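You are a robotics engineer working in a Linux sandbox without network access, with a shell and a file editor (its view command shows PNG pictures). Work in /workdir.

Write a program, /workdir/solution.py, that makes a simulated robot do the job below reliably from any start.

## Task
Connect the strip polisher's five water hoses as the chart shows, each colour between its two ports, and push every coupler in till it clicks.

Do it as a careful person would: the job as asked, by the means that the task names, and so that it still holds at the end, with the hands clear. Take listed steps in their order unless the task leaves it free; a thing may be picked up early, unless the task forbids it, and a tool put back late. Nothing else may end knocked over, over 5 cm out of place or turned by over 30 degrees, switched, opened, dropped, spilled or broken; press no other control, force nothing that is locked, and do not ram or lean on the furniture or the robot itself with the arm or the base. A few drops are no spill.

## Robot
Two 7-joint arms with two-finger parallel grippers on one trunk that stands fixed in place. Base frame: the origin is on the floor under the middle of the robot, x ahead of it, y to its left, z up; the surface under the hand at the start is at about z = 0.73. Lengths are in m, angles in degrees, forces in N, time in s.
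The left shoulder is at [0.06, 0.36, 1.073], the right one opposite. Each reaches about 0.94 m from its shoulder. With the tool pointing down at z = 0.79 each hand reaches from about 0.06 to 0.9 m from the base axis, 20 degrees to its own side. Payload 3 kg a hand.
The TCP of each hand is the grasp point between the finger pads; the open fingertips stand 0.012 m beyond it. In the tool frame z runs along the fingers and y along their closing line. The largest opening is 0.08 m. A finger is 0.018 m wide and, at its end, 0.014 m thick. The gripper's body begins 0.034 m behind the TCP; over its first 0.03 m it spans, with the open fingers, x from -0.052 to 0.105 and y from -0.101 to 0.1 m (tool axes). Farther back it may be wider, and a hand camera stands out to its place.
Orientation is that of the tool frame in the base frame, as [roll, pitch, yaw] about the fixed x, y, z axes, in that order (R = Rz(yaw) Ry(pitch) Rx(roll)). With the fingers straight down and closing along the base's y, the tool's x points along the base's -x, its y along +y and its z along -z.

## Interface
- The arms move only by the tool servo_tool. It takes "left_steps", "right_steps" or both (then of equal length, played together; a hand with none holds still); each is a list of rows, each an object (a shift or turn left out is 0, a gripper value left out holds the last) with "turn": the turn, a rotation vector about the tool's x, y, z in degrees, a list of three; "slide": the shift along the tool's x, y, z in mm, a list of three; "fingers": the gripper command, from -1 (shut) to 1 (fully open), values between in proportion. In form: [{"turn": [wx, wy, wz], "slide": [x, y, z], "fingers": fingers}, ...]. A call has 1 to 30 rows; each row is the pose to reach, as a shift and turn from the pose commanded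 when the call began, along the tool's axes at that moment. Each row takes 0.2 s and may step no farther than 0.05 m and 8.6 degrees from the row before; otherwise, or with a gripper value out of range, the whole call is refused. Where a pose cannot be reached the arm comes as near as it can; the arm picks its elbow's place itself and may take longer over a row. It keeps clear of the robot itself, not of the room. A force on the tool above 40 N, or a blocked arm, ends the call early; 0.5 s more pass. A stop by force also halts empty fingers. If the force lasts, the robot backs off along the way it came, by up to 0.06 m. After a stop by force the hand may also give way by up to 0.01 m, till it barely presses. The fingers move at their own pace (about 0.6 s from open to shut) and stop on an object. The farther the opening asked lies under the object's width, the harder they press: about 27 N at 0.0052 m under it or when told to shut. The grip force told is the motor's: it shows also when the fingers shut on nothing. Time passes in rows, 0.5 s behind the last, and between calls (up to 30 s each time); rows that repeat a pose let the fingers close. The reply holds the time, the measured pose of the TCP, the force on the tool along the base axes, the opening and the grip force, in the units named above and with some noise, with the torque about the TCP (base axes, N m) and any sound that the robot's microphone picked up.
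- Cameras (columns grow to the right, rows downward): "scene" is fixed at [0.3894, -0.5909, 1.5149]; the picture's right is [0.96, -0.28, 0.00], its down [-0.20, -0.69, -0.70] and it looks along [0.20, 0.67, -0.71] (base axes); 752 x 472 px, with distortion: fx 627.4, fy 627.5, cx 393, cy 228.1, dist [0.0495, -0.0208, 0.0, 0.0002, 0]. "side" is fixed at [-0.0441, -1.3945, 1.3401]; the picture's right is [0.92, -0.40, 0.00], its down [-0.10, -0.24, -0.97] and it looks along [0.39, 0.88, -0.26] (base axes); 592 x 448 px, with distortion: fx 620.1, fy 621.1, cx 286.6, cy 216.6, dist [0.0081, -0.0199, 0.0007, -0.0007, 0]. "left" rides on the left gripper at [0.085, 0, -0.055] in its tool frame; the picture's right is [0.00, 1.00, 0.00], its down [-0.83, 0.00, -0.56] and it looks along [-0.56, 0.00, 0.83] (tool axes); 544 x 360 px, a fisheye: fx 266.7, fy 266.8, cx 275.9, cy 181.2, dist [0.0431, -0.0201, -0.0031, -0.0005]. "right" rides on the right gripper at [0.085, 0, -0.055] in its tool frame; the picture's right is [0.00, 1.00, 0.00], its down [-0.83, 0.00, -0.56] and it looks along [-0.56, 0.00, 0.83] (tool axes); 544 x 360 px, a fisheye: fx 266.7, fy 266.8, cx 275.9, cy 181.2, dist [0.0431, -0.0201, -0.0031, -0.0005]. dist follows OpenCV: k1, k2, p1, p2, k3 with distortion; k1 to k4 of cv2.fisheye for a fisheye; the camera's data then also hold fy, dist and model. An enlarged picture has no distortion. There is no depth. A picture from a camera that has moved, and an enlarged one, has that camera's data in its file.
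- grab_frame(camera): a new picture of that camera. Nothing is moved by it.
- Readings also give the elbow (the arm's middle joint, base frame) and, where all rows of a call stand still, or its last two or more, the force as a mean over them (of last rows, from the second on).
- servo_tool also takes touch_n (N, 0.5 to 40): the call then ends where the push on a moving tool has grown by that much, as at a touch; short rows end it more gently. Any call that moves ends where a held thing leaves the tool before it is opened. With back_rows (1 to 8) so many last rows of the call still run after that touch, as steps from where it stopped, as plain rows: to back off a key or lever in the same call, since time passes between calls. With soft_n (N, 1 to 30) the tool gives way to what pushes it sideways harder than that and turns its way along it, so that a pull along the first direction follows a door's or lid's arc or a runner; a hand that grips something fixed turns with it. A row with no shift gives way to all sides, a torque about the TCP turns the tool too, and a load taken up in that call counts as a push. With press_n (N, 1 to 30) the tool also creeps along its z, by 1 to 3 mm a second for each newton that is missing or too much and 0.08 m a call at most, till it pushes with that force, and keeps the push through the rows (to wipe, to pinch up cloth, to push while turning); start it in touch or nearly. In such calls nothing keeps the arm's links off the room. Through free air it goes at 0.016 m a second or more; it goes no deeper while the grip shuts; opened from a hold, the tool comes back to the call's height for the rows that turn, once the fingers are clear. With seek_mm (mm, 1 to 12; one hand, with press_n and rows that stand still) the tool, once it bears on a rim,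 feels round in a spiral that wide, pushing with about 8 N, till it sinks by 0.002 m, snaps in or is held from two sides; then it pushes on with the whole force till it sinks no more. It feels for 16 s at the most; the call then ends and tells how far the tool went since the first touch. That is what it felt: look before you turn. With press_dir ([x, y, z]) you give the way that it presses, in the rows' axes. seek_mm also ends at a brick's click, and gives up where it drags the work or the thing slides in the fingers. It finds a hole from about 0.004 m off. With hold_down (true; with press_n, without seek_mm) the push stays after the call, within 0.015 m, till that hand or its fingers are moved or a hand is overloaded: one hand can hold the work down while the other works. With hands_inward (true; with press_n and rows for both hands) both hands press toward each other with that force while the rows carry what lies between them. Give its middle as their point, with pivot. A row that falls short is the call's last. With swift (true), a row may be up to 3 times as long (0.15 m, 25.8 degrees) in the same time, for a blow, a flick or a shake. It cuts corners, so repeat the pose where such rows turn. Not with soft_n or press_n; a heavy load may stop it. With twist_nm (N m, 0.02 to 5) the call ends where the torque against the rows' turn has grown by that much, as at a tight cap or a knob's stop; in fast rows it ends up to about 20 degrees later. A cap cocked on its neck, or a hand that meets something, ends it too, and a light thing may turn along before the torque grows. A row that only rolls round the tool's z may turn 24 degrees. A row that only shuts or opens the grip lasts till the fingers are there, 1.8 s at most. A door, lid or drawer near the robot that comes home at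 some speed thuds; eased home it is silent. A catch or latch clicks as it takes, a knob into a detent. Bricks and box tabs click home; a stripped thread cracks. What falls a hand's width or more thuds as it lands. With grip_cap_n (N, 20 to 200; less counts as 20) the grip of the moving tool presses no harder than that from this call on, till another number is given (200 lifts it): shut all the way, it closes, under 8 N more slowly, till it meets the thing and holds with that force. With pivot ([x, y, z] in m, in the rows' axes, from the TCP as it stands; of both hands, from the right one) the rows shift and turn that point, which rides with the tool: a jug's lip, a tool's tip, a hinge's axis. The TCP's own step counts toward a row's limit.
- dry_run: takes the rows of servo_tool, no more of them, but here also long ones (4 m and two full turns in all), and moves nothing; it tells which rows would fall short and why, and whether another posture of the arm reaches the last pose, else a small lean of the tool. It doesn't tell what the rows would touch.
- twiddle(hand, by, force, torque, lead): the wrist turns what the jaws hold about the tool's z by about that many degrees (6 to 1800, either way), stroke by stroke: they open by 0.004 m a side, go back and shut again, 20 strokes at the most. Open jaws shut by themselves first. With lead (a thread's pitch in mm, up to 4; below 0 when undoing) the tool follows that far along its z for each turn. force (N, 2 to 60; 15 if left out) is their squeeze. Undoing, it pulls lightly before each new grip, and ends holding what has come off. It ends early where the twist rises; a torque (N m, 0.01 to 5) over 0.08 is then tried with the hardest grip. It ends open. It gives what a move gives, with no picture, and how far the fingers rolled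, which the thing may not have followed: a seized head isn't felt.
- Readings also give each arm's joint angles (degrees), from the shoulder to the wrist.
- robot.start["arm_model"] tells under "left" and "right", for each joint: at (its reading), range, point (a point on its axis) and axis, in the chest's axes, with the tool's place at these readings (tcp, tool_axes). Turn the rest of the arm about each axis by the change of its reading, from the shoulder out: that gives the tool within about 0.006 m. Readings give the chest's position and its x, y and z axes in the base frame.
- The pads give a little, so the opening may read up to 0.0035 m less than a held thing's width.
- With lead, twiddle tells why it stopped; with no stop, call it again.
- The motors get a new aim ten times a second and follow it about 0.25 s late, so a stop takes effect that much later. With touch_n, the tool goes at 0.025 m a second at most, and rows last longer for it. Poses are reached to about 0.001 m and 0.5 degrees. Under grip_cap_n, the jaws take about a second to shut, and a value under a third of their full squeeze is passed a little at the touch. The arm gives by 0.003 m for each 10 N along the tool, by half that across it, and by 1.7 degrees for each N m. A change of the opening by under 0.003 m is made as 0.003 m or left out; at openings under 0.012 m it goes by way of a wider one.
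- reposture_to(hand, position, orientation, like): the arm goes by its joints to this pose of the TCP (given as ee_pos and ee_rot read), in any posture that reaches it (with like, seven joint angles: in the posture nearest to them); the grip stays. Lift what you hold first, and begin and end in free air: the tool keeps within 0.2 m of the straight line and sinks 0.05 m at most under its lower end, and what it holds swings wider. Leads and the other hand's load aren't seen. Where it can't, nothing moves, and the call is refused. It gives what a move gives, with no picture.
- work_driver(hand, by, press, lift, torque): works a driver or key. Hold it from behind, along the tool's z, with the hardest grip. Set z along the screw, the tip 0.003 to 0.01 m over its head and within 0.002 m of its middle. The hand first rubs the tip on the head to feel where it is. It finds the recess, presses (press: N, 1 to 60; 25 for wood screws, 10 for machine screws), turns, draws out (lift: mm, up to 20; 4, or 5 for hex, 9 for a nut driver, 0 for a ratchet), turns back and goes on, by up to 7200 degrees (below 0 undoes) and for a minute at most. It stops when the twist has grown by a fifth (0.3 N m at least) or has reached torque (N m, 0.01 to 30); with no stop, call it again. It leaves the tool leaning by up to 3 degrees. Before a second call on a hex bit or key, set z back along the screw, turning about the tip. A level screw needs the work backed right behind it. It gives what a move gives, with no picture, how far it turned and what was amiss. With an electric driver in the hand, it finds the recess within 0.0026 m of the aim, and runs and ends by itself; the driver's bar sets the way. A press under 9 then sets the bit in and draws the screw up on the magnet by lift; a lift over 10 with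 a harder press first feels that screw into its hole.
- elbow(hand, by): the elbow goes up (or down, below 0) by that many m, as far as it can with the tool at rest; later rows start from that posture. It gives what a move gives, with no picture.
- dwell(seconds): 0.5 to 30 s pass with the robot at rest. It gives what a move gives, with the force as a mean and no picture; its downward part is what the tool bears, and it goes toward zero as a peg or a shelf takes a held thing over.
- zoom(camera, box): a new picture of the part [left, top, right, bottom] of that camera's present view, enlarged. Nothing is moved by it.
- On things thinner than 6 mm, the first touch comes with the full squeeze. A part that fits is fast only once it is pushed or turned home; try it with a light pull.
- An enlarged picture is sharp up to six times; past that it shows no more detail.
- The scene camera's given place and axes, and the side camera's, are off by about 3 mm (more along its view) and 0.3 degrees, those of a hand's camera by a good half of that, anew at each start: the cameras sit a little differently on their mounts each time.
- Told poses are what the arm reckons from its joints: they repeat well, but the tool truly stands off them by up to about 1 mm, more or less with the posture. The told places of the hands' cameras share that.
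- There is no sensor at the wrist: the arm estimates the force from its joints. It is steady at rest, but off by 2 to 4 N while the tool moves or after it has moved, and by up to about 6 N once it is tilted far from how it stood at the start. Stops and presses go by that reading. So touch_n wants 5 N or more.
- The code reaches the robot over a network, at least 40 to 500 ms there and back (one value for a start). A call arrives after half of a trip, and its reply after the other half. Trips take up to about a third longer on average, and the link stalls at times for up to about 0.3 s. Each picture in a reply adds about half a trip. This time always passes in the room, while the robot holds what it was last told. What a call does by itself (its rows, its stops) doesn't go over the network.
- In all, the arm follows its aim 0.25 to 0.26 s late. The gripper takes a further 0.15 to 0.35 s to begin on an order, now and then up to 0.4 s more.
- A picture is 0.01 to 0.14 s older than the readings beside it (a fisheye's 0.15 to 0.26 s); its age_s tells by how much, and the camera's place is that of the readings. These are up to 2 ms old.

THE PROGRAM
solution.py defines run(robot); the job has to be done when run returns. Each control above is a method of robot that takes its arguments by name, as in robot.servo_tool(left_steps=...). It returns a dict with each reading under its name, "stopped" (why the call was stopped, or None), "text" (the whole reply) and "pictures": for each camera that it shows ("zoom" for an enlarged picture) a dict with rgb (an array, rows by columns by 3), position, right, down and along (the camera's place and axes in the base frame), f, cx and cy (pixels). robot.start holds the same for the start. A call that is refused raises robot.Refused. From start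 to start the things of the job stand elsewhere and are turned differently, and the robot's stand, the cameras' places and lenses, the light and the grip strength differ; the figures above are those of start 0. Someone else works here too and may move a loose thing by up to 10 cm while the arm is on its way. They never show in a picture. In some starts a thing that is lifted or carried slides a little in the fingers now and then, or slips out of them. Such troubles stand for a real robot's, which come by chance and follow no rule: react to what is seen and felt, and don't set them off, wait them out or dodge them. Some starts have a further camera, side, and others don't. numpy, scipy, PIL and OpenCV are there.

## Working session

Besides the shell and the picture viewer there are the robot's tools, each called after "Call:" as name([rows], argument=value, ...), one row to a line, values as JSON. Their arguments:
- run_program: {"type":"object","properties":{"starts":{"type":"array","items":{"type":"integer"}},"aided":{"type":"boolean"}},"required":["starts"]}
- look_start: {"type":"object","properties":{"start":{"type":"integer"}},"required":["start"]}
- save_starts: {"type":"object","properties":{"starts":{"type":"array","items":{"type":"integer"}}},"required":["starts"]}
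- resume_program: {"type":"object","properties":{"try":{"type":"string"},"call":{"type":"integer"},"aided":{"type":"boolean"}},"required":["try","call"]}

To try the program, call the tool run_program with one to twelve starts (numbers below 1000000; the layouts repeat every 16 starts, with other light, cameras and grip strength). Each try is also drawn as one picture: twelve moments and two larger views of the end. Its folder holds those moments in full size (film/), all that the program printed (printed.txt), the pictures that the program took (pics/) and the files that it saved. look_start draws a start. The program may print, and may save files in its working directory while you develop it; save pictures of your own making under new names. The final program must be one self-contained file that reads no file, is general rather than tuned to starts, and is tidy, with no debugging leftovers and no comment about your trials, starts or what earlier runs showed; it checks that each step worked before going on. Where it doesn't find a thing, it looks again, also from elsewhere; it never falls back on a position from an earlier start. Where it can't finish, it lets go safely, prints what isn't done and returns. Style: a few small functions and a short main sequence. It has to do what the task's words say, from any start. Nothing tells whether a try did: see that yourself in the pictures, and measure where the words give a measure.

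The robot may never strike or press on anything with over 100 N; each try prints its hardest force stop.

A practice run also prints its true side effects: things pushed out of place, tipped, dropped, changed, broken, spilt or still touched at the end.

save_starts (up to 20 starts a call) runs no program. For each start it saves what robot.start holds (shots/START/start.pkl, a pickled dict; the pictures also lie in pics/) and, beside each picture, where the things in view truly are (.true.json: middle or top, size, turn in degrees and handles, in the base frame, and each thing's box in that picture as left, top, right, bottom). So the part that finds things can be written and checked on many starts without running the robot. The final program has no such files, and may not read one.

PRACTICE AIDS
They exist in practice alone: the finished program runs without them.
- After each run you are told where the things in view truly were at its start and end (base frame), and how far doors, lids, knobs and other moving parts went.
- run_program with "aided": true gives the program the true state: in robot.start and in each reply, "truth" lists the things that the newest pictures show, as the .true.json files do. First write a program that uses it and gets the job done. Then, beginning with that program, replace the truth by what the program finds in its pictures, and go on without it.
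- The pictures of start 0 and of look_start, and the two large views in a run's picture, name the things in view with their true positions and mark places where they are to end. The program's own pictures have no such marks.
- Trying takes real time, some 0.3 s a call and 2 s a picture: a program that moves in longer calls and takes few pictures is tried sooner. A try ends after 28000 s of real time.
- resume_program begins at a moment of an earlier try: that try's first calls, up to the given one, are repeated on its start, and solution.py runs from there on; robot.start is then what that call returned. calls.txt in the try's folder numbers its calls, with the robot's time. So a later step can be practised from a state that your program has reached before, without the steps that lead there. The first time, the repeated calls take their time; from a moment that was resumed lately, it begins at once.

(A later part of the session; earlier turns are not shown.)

View /workdir/tmp/ends.png

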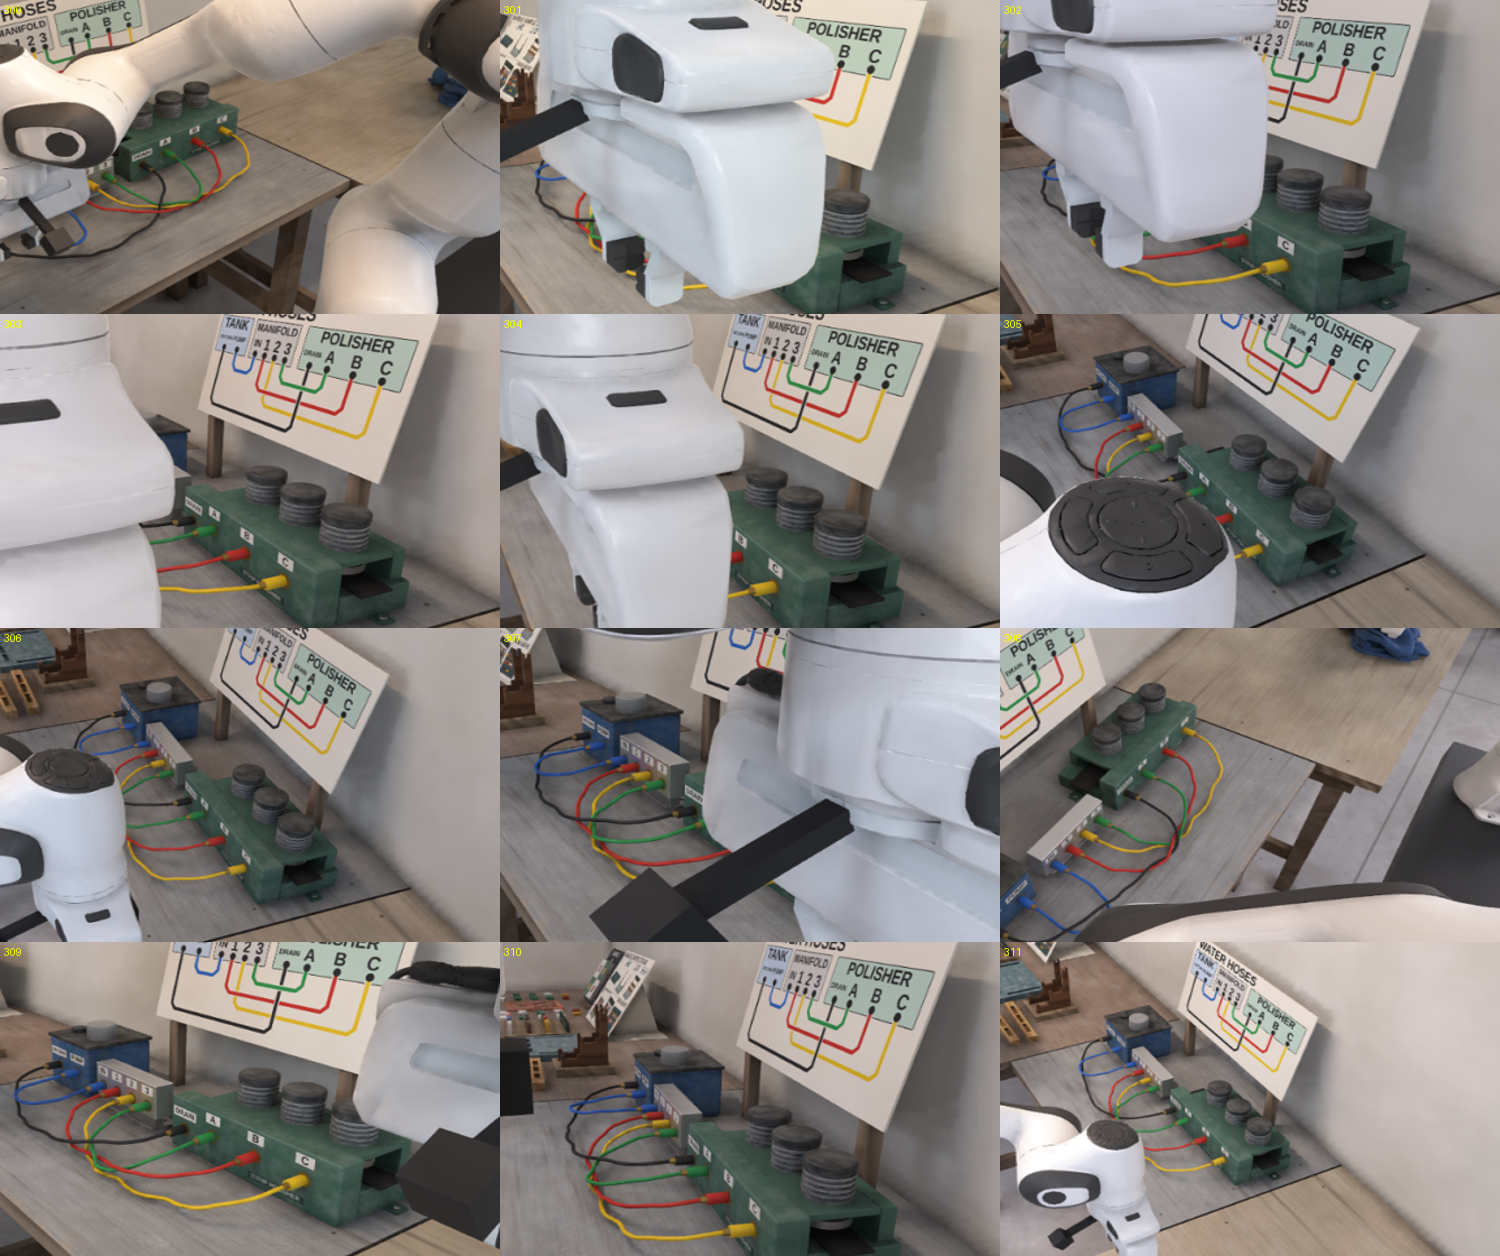

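Call:
run_program(starts=[312,313,314,315,316,319,321,322,324,325,327,329], aided=false)

```text
start 312: the program ran to its end; ended at 1042 s after 514 calls; force stops 0; side effects: none; picture: runs/055_start312/film.png
truly, at the start (base frame, m): blue hose middle [0.616, 0.106, 0.734]; blue coupler middle [0.601, 0.263, 0.738], turned 5.0 degrees; blue coupler middle [0.619, -0.052, 0.738], turned 0.0 degrees; yellow hose middle [0.597, 0.078, 0.734]; yellow coupler middle [0.586, 0.351, 0.738], turned -2.0 degrees; yellow coupler middle [0.613, -0.194, 0.738], turned -1.0 degrees; red hose middle [0.525, 0.072, 0.734]; red coupler middle [0.53, 0.324, 0.738], turned -4.0 degrees; red coupler middle [0.518, -0.18, 0.738], turned -3.0 degrees; black hose middle [0.434, 0.08, 0.734]; black coupler middle [0.426, 0.362, 0.738], turned -4.0 degrees; black coupler middle [0.442, -0.203, 0.738], turned -3.0 degrees; green hose middle [0.461, 0.081, 0.734]; green coupler middle [0.46, 0.263, 0.738], turned -4.0 degrees; green coupler middle [0.464, -0.102, 0.738], turned -6.0 degrees
truly, at the end (base frame, m): blue hose middle [0.582, 0.342, 0.775]; blue coupler middle [0.666, 0.386, 0.782], turned 89.0 degrees; blue coupler middle [0.666, 0.296, 0.782], turned 90.0 degrees; yellow hose middle [0.565, 0.022, 0.754]; yellow coupler middle [0.666, 0.208, 0.782], turned 114.0 degrees; yellow coupler middle [0.666, -0.165, 0.782], turned -144.0 degrees; red hose middle [0.566, 0.086, 0.761]; red coupler middle [0.666, 0.252, 0.782], turned -53.0 degrees; red coupler middle [0.666, -0.08, 0.782], turned 162.0 degrees; black hose middle [0.557, 0.258, 0.76]; black coupler middle [0.666, 0.454, 0.782], turned 110.0 degrees; black coupler middle [0.666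, 0.068, 0.772], turned -78.0 degrees; green hose middle [0.575, 0.083, 0.766]; green coupler middle [0.666, 0.164, 0.782], turned -87.0 degrees; green coupler middle [0.666, 0.005, 0.782], turned -158.0 degrees; slotted rail middle [0.433, 0.72, 0.742], turned -89.0 degrees

start 313: the program ran to its end; ended at 1046 s after 501 calls; force stops 0; side effects: none; picture: runs/055_start313/film.png
truly, at the start (base frame, m): blue hose middle [0.68, 0.161, 0.738]; blue coupler middle [0.714, 0.314, 0.738], turned 169.0 degrees; blue coupler middle [0.647, 0.006, 0.738], turned -15.0 degrees; yellow hose middle [0.667, 0.121, 0.734]; yellow coupler middle [0.692, 0.391, 0.738], turned -14.0 degrees; yellow coupler middle [0.644, -0.15, 0.738], turned -12.0 degrees; red hose middle [0.591, 0.069, 0.734]; red coupler middle [0.583, 0.322, 0.738], turned -1.0 degrees; red coupler middle [0.597, -0.183, 0.738], turned 0.0 degrees; black hose middle [0.505, 0.111, 0.734]; black coupler middle [0.478, 0.392, 0.738], turned 0.0 degrees; black coupler middle [0.532, -0.171, 0.738], turned 1.0 degrees; green hose middle [0.481, 0.074, 0.734]; green coupler middle [0.469, 0.256, 0.738], turned -1.0 degrees; green coupler middle [0.495, -0.108, 0.738], turned -2.0 degrees
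truly, at the end (base frame, m): blue hose middle [0.633, 0.344, 0.772]; blue coupler middle [0.716, 0.386, 0.782], turned 88.0 degrees; blue coupler middle [0.716, 0.296, 0.782], turned 91.0 degrees; yellow hose middle [0.615, 0.022, 0.753]; yellow coupler middle [0.716, 0.208, 0.781], turned -6.0 degrees; yellow coupler middle [0.716, -0.165, 0.782], turned -127.0 degrees; red hose middle [0.616, 0.087, 0.759]; red coupler middle [0.716, 0.252, 0.782], turned 29.0 degrees; red coupler middle [0.716, -0.08, 0.782], turned 122.0 degrees; black hose middle [0.618, 0.244, 0.768]; black coupler middle [0.716, 0.454, 0.782], turned -90.0 degrees; black coupler middle [0.716, 0.068, 0.772], turned 17.0 degrees; green hose middle [0.625, 0.081, 0.765]; green coupler middle [0.716, 0.164, 0.782], turned -84.0 degrees; green coupler middle [0.716, 0.005, 0.782], turned 112.0 degrees; slotted rail middle [0.483, 0.72, 0.742], turned -89.0 degrees

start 314: the program ran to its end; ended at 1163 s after 484 calls; force stops 0; side effects: none; picture: runs/055_start314/film.png
truly, at the start (base frame, m): blue hose middle [0.684, 0.322, 0.734]; blue coupler middle [0.668, 0.479, 0.738], turned -1.0 degrees; blue coupler middle [0.699, 0.165, 0.738], turned -1.0 degrees; yellow hose middle [0.643, 0.165, 0.734]; yellow coupler middle [0.618, 0.436, 0.738], turned -2.0 degrees; yellow coupler middle [0.664, -0.107, 0.738], turned -1.0 degrees; red hose middle [0.586, 0.216, 0.734]; red coupler middle [0.577, 0.468, 0.738], turned -1.0 degrees; red coupler middle [0.592, -0.037, 0.738], turned 0.0 degrees; black hose middle [0.515, 0.116, 0.734]; black coupler middle [0.544, 0.397, 0.738], turned -7.0 degrees; black coupler middle [0.482, -0.165, 0.738], turned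 -6.0 degrees; green hose middle [0.49, 0.184, 0.734]; green coupler middle [0.509, 0.366, 0.738], turned -6.0 degrees; green coupler middle [0.469, 0.003, 0.738], turned -9.0 degrees
truly, at the end (base frame, m): blue hose middle [0.632, 0.392, 0.774]; blue coupler middle [0.716, 0.436, 0.782], turned -33.0 degrees; blue coupler middle [0.716, 0.346, 0.782], turned -97.0 degrees; yellow hose middle [0.615, 0.072, 0.754]; yellow coupler middle [0.716, 0.258, 0.782], turned 101.0 degrees; yellow coupler middle [0.716, -0.115, 0.782], turned -133.0 degrees; red hose middle [0.616, 0.135, 0.76]; red coupler middle [0.716, 0.302, 0.781], turned 0.0 degrees; red coupler middle [0.716, -0.03, 0.782], turned -123.0 degrees; black hose middle [0.607, 0.309, 0.759]; black coupler middle [0.716, 0.504, 0.781], turned 22.0 degrees; black coupler middle [0.716, 0.119, 0.772], turned -43.0 degrees; green hose middle [0.625, 0.133, 0.766]; green coupler middle [0.716, 0.214, 0.782], turned -92.0 degrees; green coupler middle [0.716, 0.055, 0.782], turned 113.0 degrees; slotted rail middle [0.483, 0.77, 0.742], turned -89.0 degrees

start 315: the program ran to its end; ended at 1369 s after 545 calls; force stops 1, the hardest at 40 N; side effects: none; picture: runs/055_start315/film.png
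truly, at the start (base frame, m): blue hose middle [0.626, 0.121, 0.734]; blue coupler middle [0.623, 0.278, 0.738], turned -2.0 degrees; blue coupler middle [0.619, -0.036, 0.738], turned -7.0 degrees; yellow hose middle [0.652, 0.083, 0.734]; yellow coupler middle [0.653, 0.355, 0.738], turned -1.0 degrees; yellow coupler middle [0.645, -0.19, 0.738], turned -3.0 degrees; red hose middle [0.557, 0.162, 0.734]; red coupler middle [0.567, 0.415, 0.738], turned -5.0 degrees; red coupler middle [0.546, -0.09, 0.738], turned -4.0 degrees; black hose middle [0.457, 0.092, 0.734]; black coupler middle [0.484, 0.373, 0.738], turned -10.0 degrees; black coupler middle [0.428, -0.189, 0.738], turned -9.0 degrees; green hose middle [0.464, 0.163, 0.736]; green coupler middle [0.447, 0.343, 0.738], turned 46.0 degrees; green coupler middle [0.527, -0.005, 0.738], turned -55.0 degrees
truly, at the end (base frame, m): blue hose middle [0.582, 0.343, 0.773]; blue coupler middle [0.666, 0.387, 0.782], turned -62.0 degrees; blue coupler middle [0.666, 0.296, 0.782], turned -170.0 degrees; yellow hose middle [0.564, 0.022, 0.754]; yellow coupler middle [0.666, 0.208, 0.782], turned -89.0 degrees; yellow coupler middle [0.666, -0.164, 0.782], turned 163.0 degrees; red hose middle [0.566, 0.086, 0.761]; red coupler middle [0.666, 0.252, 0.782], turned 61.0 degrees; red coupler middle [0.666, -0.08, 0.782], turned -151.0 degrees; black hose middle [0.557, 0.258, 0.76]; black coupler middle [0.666, 0.454, 0.782], turned -100.0 degrees; black coupler middle [0.666, 0.068, 0.772], turned -39.0 degrees; green hose middle [0.575, 0.083, 0.766]; green coupler middle [0.666, 0.164, 0.782], turned 89.0 degrees; green coupler middle [0.666, 0.005, 0.782], turned -104.0 degrees; slotted rail middle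 [0.433, 0.72, 0.742], turned -89.0 degrees

start 316: the program ran to its end; ended at 1182 s after 513 calls; force stops 0; side effects: none; picture: runs/055_start316/film.png
truly, at the start (base frame, m): blue hose middle [0.684, 0.259, 0.734]; blue coupler middle [0.67, 0.416, 0.738], turned -2.0 degrees; blue coupler middle [0.697, 0.102, 0.738], turned -1.0 degrees; yellow hose middle [0.643, 0.16, 0.734]; yellow coupler middle [0.631, 0.432, 0.738], turned 2.0 degrees; yellow coupler middle [0.64, -0.112, 0.738], turned -3.0 degrees; red hose middle [0.587, 0.079, 0.734]; red coupler middle [0.595, 0.332, 0.738], turned -3.0 degrees; red coupler middle [0.578, -0.173, 0.738], turned -3.0 degrees; black hose middle [0.615, 0.228, 0.735]; black coupler middle [0.583, 0.506, 0.738], turned 3.0 degrees; black coupler middle [0.694, -0.037, 0.739], turned -60.0 degrees; green hose middle [0.486, 0.167, 0.734]; green coupler middle [0.475, 0.349, 0.738], turned -1.0 degrees; green coupler middle [0.5, -0.015, 0.738], turned -2.0 degrees
truly, at the end (base frame, m): blue hose middle [0.631, 0.389, 0.781]; blue coupler middle [0.716, 0.436, 0.782], turned -91.0 degrees; blue coupler middle [0.716, 0.346, 0.782], turned -89.0 degrees; yellow hose middle [0.615, 0.069, 0.756]; yellow coupler middle [0.716, 0.258, 0.782], turned -62.0 degrees; yellow coupler middle [0.716, -0.115, 0.782], turned -135.0 degrees; red hose middle [0.615, 0.135, 0.76]; red coupler middle [0.716, 0.302, 0.782], turned -39.0 degrees; red coupler middle [0.716, -0.03, 0.782], turned -150.0 degrees; black hose middle [0.608, 0.313, 0.754]; black coupler middle [0.716, 0.504, 0.782], turned 111.0 degrees; black coupler middle [0.716, 0.118, 0.772], turned 88.0 degrees; green hose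 middle [0.626, 0.129, 0.765]; green coupler middle [0.716, 0.214, 0.782], turned -86.0 degrees; green coupler middle [0.716, 0.055, 0.782], turned 145.0 degrees; slotted rail middle [0.483, 0.77, 0.742], turned -89.0 degrees

start 319: the program ran to its end; ended at 1081 s after 489 calls; force stops 0; side effects: none; picture: runs/055_start319/film.png
truly, at the start (base frame, m): blue hose middle [0.746, 0.271, 0.734]; blue coupler middle [0.747, 0.428, 0.738], turned -4.0 degrees; blue coupler middle [0.755, 0.113, 0.738], turned 1.0 degrees; yellow hose middle [0.715, 0.164, 0.735]; yellow coupler middle [0.663, 0.431, 0.739], turned -73.0 degrees; yellow coupler middle [0.74, -0.107, 0.738], turned 4.0 degrees; red hose middle [0.674, 0.25, 0.734]; red coupler middle [0.617, 0.495, 0.738], turned 10.0 degrees; red coupler middle [0.698, 0.0, 0.738], turned -1.0 degrees; black hose middle [0.641, 0.258, 0.737]; black coupler middle [0.72, 0.528, 0.738], turned 160.0 degrees; black coupler middle [0.613, -0.017, 0.738], turned 10.0 degrees; green hose middle [0.604, 0.067, 0.736]; green coupler middle [0.608, 0.249, 0.738], turned 159.0 degrees; green coupler middle [0.599, -0.115, 0.738], turned 6.0 degrees
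truly, at the end (base frame, m): blue hose middle [0.682, 0.393, 0.774]; blue coupler middle [0.766, 0.436, 0.782], turned 78.0 degrees; blue coupler middle [0.766, 0.346, 0.782], turned -101.0 degrees; yellow hose middle [0.664, 0.073, 0.757]; yellow coupler middle [0.766, 0.258, 0.782], turned -85.0 degrees; yellow coupler middle [0.766, -0.115, 0.782], turned -145.0 degrees; red hose middle [0.666, 0.139, 0.757]; red coupler middle [0.766, 0.302, 0.782], turned -79.0 degrees; red coupler middle [0.766, -0.03, 0.782], turned -158.0 degrees; black hose middle [0.664, 0.307, 0.756]; black coupler middle [0.766, 0.504, 0.782], turned 91.0 degrees; black coupler middle [0.766, 0.118, 0.772], turned 90.0 degrees; green hose middle [0.674, 0.134, 0.77]; green coupler middle [0.766, 0.214, 0.782], turned -85.0 degrees; green coupler middle [0.766, 0.055, 0.782], turned 176.0 degrees; slotted rail middle [0.533, 0.77, 0.742], turned -89.0 degrees

start 321: the program ran to its end; ended at 1169 s after 537 calls; force stops 0; side effects: none; picture: runs/055_start321/film.png
truly, at the start (base frame, m): blue hose middle [0.659, 0.238, 0.734]; blue coupler middle [0.664, 0.395, 0.738], turned -5.0 degrees; blue coupler middle [0.653, 0.081, 0.738], turned -4.0 degrees; yellow hose middle [0.672, 0.151, 0.734]; yellow coupler middle [0.699, 0.423, 0.738], turned -13.0 degrees; yellow coupler middle [0.643, -0.119, 0.738], turned -12.0 degrees; red hose middle [0.588, 0.086, 0.734]; red coupler middle [0.6, 0.338, 0.738], turned -7.0 degrees; red coupler middle [0.577, -0.166, 0.738], turned -3.0 degrees; black hose middle [0.609, 0.172, 0.736]; black coupler middle [0.65, 0.45, 0.738], turned -3.0 degrees; black coupler middle [0.547, -0.103, 0.738], turned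 170.0 degrees; green hose middle [0.537, -0.036, 0.734]; green coupler middle [0.553, 0.146, 0.738], turned -6.0 degrees; green coupler middle [0.522, -0.218, 0.738], turned -8.0 degrees
truly, at the end (base frame, m): blue hose middle [0.632, 0.343, 0.772]; blue coupler middle [0.716, 0.387, 0.782], turned -59.0 degrees; blue coupler middle [0.716, 0.296, 0.782], turned -104.0 degrees; yellow hose middle [0.615, 0.02, 0.757]; yellow coupler middle [0.716, 0.208, 0.782], turned 80.0 degrees; yellow coupler middle [0.717, -0.165, 0.782], turned 132.0 degrees; red hose middle [0.615, 0.085, 0.761]; red coupler middle [0.716, 0.252, 0.782], turned -82.0 degrees; red coupler middle [0.716, -0.079, 0.782], turned 142.0 degrees; black hose middle [0.608, 0.261, 0.754]; black coupler middle [0.716, 0.454, 0.782], turned -92.0 degrees; black coupler middle [0.716, 0.069, 0.772], turned 88.0 degrees; green hose middle [0.625, 0.08, 0.765]; green coupler middle [0.716, 0.164, 0.782], turned -57.0 degrees; green coupler middle [0.716, 0.005, 0.782], turned 136.0 degrees; slotted rail middle [0.483, 0.72, 0.742], turned -89.0 degrees

start 322: the program ran to its end; ended at 1599 s after 673 calls; force stops 1, the hardest at 40 N; side effects: none; picture: runs/055_start322/film.png
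truly, at the start (base frame, m): blue hose middle [0.657, 0.201, 0.734]; blue coupler middle [0.657, 0.358, 0.738], turned -7.0 degrees; blue coupler middle [0.656, 0.043, 0.738], turned -6.0 degrees; yellow hose middle [0.676, 0.066, 0.734]; yellow coupler middle [0.695, 0.338, 0.738], turned -8.0 degrees; yellow coupler middle [0.654, -0.205, 0.738], turned -12.0 degrees; red hose middle [0.548, 0.034, 0.736]; red coupler middle [0.588, 0.283, 0.738], turned -4.0 degrees; red coupler middle [0.489, -0.211, 0.738], turned -9.0 degrees; black hose middle [0.608, 0.168, 0.734]; black coupler middle [0.569, 0.448, 0.738], turned 8.0 degrees; black coupler middle [0.619, -0.114, 0.738], turned -3.0 degrees; green hose middle [0.542, 0.027, 0.734]; green coupler middle [0.5, 0.205, 0.738], turned 8.0 degrees; green coupler middle [0.593, -0.148, 0.738], turned 15.0 degrees
truly, at the end (base frame, m): blue hose middle [0.631, 0.341, 0.776]; blue coupler middle [0.716, 0.386, 0.782], turned -90.0 degrees; blue coupler middle [0.716, 0.296, 0.782], turned -89.0 degrees; yellow hose middle [0.613, 0.026, 0.757]; yellow coupler middle [0.716, 0.208, 0.782], turned 30.0 degrees; yellow coupler middle [0.716, -0.165, 0.782], turned 130.0 degrees; red hose middle [0.623, 0.081, 0.758]; red coupler middle [0.716, 0.252, 0.782], turned -77.0 degrees; red coupler middle [0.716, -0.08, 0.782], turned -164.0 degrees; black hose middle [0.61, 0.255, 0.751]; black coupler middle [0.716, 0.454, 0.782], turned -88.0 degrees; black coupler middle [0.716, 0.068, 0.772], turned -96.0 degrees; green hose middle [0.623, 0.082, 0.77]; green coupler middle [0.716, 0.164, 0.782], turned -89.0 degrees; green coupler middle [0.716, 0.005, 0.782], turned -146.0 degrees; slotted rail middle [0.483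, 0.72, 0.742], turned -89.0 degrees

start 324: the program ran to its end; ended at 1084 s after 468 calls; force stops 0; side effects: none; picture: runs/055_start324/film.png
truly, at the start (base frame, m): blue hose middle [0.627, 0.218, 0.734]; blue coupler middle [0.639, 0.375, 0.738], turned -6.0 degrees; blue coupler middle [0.619, 0.06, 0.738], turned -3.0 degrees; yellow hose middle [0.595, 0.128, 0.734]; yellow coupler middle [0.599, 0.401, 0.738], turned -6.0 degrees; yellow coupler middle [0.588, -0.144, 0.738], turned -4.0 degrees; red hose middle [0.485, 0.065, 0.734]; red coupler middle [0.537, 0.313, 0.738], turned -6.0 degrees; red coupler middle [0.435, -0.182, 0.738], turned 0.0 degrees; black hose middle [0.519, 0.062, 0.737]; black coupler middle [0.478, 0.341, 0.738], turned -167.0 degrees; black coupler middle [0.552, -0.219, 0.738], turned 6.0 degrees; green hose middle [0.443, 0.0, 0.736]; green coupler middle [0.416, 0.18, 0.738], turned -175.0 degrees; green coupler middle [0.509, -0.167, 0.738], turned 27.0 degrees
truly, at the end (base frame, m): blue hose middle [0.582, 0.343, 0.771]; blue coupler middle [0.666, 0.387, 0.782], turned -17.0 degrees; blue coupler middle [0.666, 0.296, 0.782], turned -80.0 degrees; yellow hose middle [0.564, 0.023, 0.753]; yellow coupler middle [0.666, 0.208, 0.782], turned 62.0 degrees; yellow coupler middle [0.666, -0.164, 0.781], turned 149.0 degrees; red hose middle [0.569, 0.1, 0.761]; red coupler middle [0.666, 0.252, 0.782], turned -70.0 degrees; red coupler middle [0.666, -0.079, 0.782], turned -149.0 degrees; black hose middle [0.564, 0.245, 0.765]; black coupler middle [0.666, 0.454, 0.782], turned -90.0 degrees; black coupler middle [0.666, 0.068, 0.772], turned -89.0 degrees; green hose middle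 [0.579, 0.085, 0.766]; green coupler middle [0.666, 0.164, 0.782], turned -90.0 degrees; green coupler middle [0.666, 0.005, 0.782], turned -89.0 degrees; slotted rail middle [0.433, 0.72, 0.742], turned -89.0 degrees

start 325: the program ran to its end; ended at 1276 s after 618 calls; force stops 0; side effects: none; picture: runs/055_start325/film.png
truly, at the start (base frame, m): blue hose middle [0.653, 0.276, 0.734]; blue coupler middle [0.652, 0.433, 0.738], turned -7.0 degrees; blue coupler middle [0.653, 0.118, 0.738], turned -6.0 degrees; yellow hose middle [0.571, 0.209, 0.734]; yellow coupler middle [0.563, 0.481, 0.738], turned -5.0 degrees; yellow coupler middle [0.576, -0.063, 0.738], turned -4.0 degrees; red hose middle [0.529, 0.235, 0.734]; red coupler middle [0.52, 0.487, 0.738], turned -1.0 degrees; red coupler middle [0.537, -0.018, 0.738], turned 0.0 degrees; black hose middle [0.468, 0.177, 0.734]; black coupler middle [0.435, 0.457, 0.738], turned -1.0 degrees; black coupler middle [0.503, -0.104, 0.738], turned 5.0 degrees; green hose middle [0.464, 0.163, 0.737]; green coupler middle [0.544, 0.326, 0.739], turned -129.0 degrees; green coupler middle [0.42, -0.012, 0.738], turned 2.0 degrees
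truly, at the end (base frame, m): blue hose middle [0.581, 0.44, 0.777]; blue coupler middle [0.666, 0.486, 0.782], turned -91.0 degrees; blue coupler middle [0.666, 0.396, 0.781], turned -89.0 degrees; yellow hose middle [0.566, 0.121, 0.753]; yellow coupler middle [0.666, 0.308, 0.782], turned 51.0 degrees; yellow coupler middle [0.666, -0.065, 0.782], turned -179.0 degrees; red hose middle [0.574, 0.192, 0.764]; red coupler middle [0.666, 0.352, 0.782], turned -3.0 degrees; red coupler middle [0.666, 0.02, 0.782], turned 116.0 degrees; black hose middle [0.557, 0.358, 0.761]; black coupler middle [0.666, 0.554, 0.782], turned 104.0 degrees; black coupler middle [0.666, 0.168, 0.772], turned -85.0 degrees; green hose middle [0.579, 0.168, 0.769]; green coupler middle [0.666, 0.264, 0.782], turned -57.0 degrees; green coupler middle [0.666, 0.105, 0.782], turned -105.0 degrees; slotted rail middle [0.433, 0.82, 0.742], turned -89.0 degrees

start 327: the program ran to its end; ended at 1268 s after 581 calls; force stops 1, the hardest at 40 N; side effects: none; picture: runs/055_start327/film.png
truly, at the start (base frame, m): blue hose middle [0.749, 0.239, 0.734]; blue coupler middle [0.753, 0.397, 0.738], turned -8.0 degrees; blue coupler middle [0.744, 0.082, 0.738], turned -8.0 degrees; yellow hose middle [0.711, 0.162, 0.734]; yellow coupler middle [0.713, 0.434, 0.738], turned -7.0 degrees; yellow coupler middle [0.706, -0.111, 0.738], turned -7.0 degrees; red hose middle [0.644, 0.056, 0.734]; red coupler middle [0.637, 0.308, 0.738], turned 3.0 degrees; red coupler middle [0.648, -0.197, 0.738], turned 6.0 degrees; black hose middle [0.596, 0.065, 0.735]; black coupler middle [0.595, 0.347, 0.738], turned 1.0 degrees; black coupler middle [0.61, -0.218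, 0.738], turned 12.0 degrees; green hose middle [0.582, 0.208, 0.735]; green coupler middle [0.547, 0.386, 0.738], turned 17.0 degrees; green coupler middle [0.588, 0.026, 0.739], turned -109.0 degrees
truly, at the end (base frame, m): blue hose middle [0.682, 0.343, 0.774]; blue coupler middle [0.766, 0.386, 0.782], turned -18.0 degrees; blue coupler middle [0.766, 0.296, 0.782], turned -87.0 degrees; yellow hose middle [0.664, 0.022, 0.754]; yellow coupler middle [0.766, 0.208, 0.781], turned -13.0 degrees; yellow coupler middle [0.766, -0.165, 0.782], turned -167.0 degrees; red hose middle [0.666, 0.085, 0.76]; red coupler middle [0.766, 0.252, 0.782], turned -53.0 degrees; red coupler middle [0.766, -0.08, 0.782], turned 146.0 degrees; black hose middle [0.657, 0.258, 0.754]; black coupler middle [0.766, 0.454, 0.781], turned -92.0 degrees; black coupler middle [0.766, 0.068, 0.772], turned -91.0 degrees; green hose middle [0.673, 0.084, 0.771]; green coupler middle [0.766, 0.164, 0.782], turned -89.0 degrees; green coupler middle [0.766, 0.005, 0.782], turned -94.0 degrees; slotted rail middle [0.533, 0.72, 0.742], turned -89.0 degrees

start 329: the program ran to its end; ended at 1161 s after 493 calls; force stops 2, the hardest at 40 N; side effects: none; picture: runs/055_start329/film.png
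truly, at the start (base frame, m): blue hose middle [0.679, 0.161, 0.738]; blue coupler middle [0.714, 0.315, 0.738], turned 169.0 degrees; blue coupler middle [0.647, 0.007, 0.738], turned -15.0 degrees; yellow hose middle [0.667, 0.121, 0.734]; yellow coupler middle [0.692, 0.391, 0.738], turned -14.0 degrees; yellow coupler middle [0.645, -0.149, 0.738], turned -12.0 degrees; red hose middle [0.591, 0.07, 0.734]; red coupler middle [0.582, 0.322, 0.738], turned -1.0 degrees; red coupler middle [0.597, -0.183, 0.738], turned 0.0 degrees; black hose middle [0.505, 0.111, 0.734]; black coupler middle [0.478, 0.392, 0.738], turned 0.0 degrees; black coupler middle [0.532, -0.17, 0.738], turned 1.0 degrees; green hose middle [0.481, 0.074, 0.734]; green coupler middle [0.469, 0.256, 0.738], turned -1.0 degrees; green coupler middle [0.495, -0.108, 0.738], turned -2.0 degrees
truly, at the end (base frame, m): blue hose middle [0.632, 0.343, 0.774]; blue coupler middle [0.716, 0.387, 0.782], turned 89.0 degrees; blue coupler middle [0.716, 0.296, 0.782], turned 90.0 degrees; yellow hose middle [0.615, 0.023, 0.754]; yellow coupler middle [0.716, 0.208, 0.782], turned -77.0 degrees; yellow coupler middle [0.716, -0.164, 0.781], turned 165.0 degrees; red hose middle [0.616, 0.086, 0.761]; red coupler middle [0.716, 0.252, 0.782], turned -85.0 degrees; red coupler middle [0.716, -0.079, 0.782], turned -164.0 degrees; black hose middle [0.607, 0.258, 0.761]; black coupler middle [0.716, 0.454, 0.782], turned -173.0 degrees; black coupler middle [0.716, 0.068, 0.772], turned -18.0 degrees; green hose middle [0.625, 0.083, 0.766]; green coupler middle [0.716, 0.164, 0.782], turned -97.0 degrees; green coupler middle [0.716, 0.005, 0.782], turned 143.0 degrees; slotted rail middle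 [0.483, 0.72, 0.742], turned -89.0 degrees
```

```bash
cd /workdir && cmp solution.py runs/055_start329/solution.py && cmp solution.py runs/053_start300/solution.py && echo "solution.py = tested file"; grep -n -E 'open\(|pickle|truth|debug' solution.py; cat runs/055_start*/printed.txt runs/053_start*/printed.txt | wc -c; python - <<'EOF'
import re,glob
for d in sorted(glob.glob('runs/055_start*')):
    L=[l.split() for l in open(f'{d}/calls.txt') if l.strip() and l.split()[0].isdigit()]
    q=''.join({'servo_tool':'s','zoom':'z','grab_frame':'g','reposture_to':'R'}.get(l[3],'?') for l in L)
    surveys=[m.start() for m in re.finditer('gs+g',q)]
    seats=[(m.start(),m.group().count('z')) for m in re.finditer('RR(?:s+z)+s+R',q) if m.start()>surveys[0]]
    print(d,len(q),'surveys',len(surveys),'last survey',surveys[-1],'seat looks',seats)
EOF
```

```text
solution.py = tested file
0
runs/055_start312 514 surveys 18 last survey 460 seat looks [(486, 7)]
runs/055_start313 501 surveys 17 last survey 447 seat looks [(473, 7)]
runs/055_start314 484 surveys 15 last survey 386 seat looks [(412, 8), (456, 8)]
runs/055_start315 545 surveys 19 last survey 491 seat looks [(517, 7)]
runs/055_start316 513 surveys 18 last survey 459 seat looks [(485, 8)]
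runs/055_start319 489 surveys 17 last survey 435 seat looks [(461, 8)]
runs/055_start321 537 surveys 19 last survey 483 seat looks [(509, 7)]
runs/055_start322 673 surveys 26 last survey 619 seat looks [(645, 7)]
runs/055_start324 468 surveys 16 last survey 414 seat looks [(440, 7)]
runs/055_start325 618 surveys 20 last survey 520 seat looks [(546, 8), (590, 8)]
runs/055_start327 580 surveys 20 last survey 526 seat looks [(552, 7)]
runs/055_start329 493 surveys 17 last survey 439 seat looks [(465, 7)]
```

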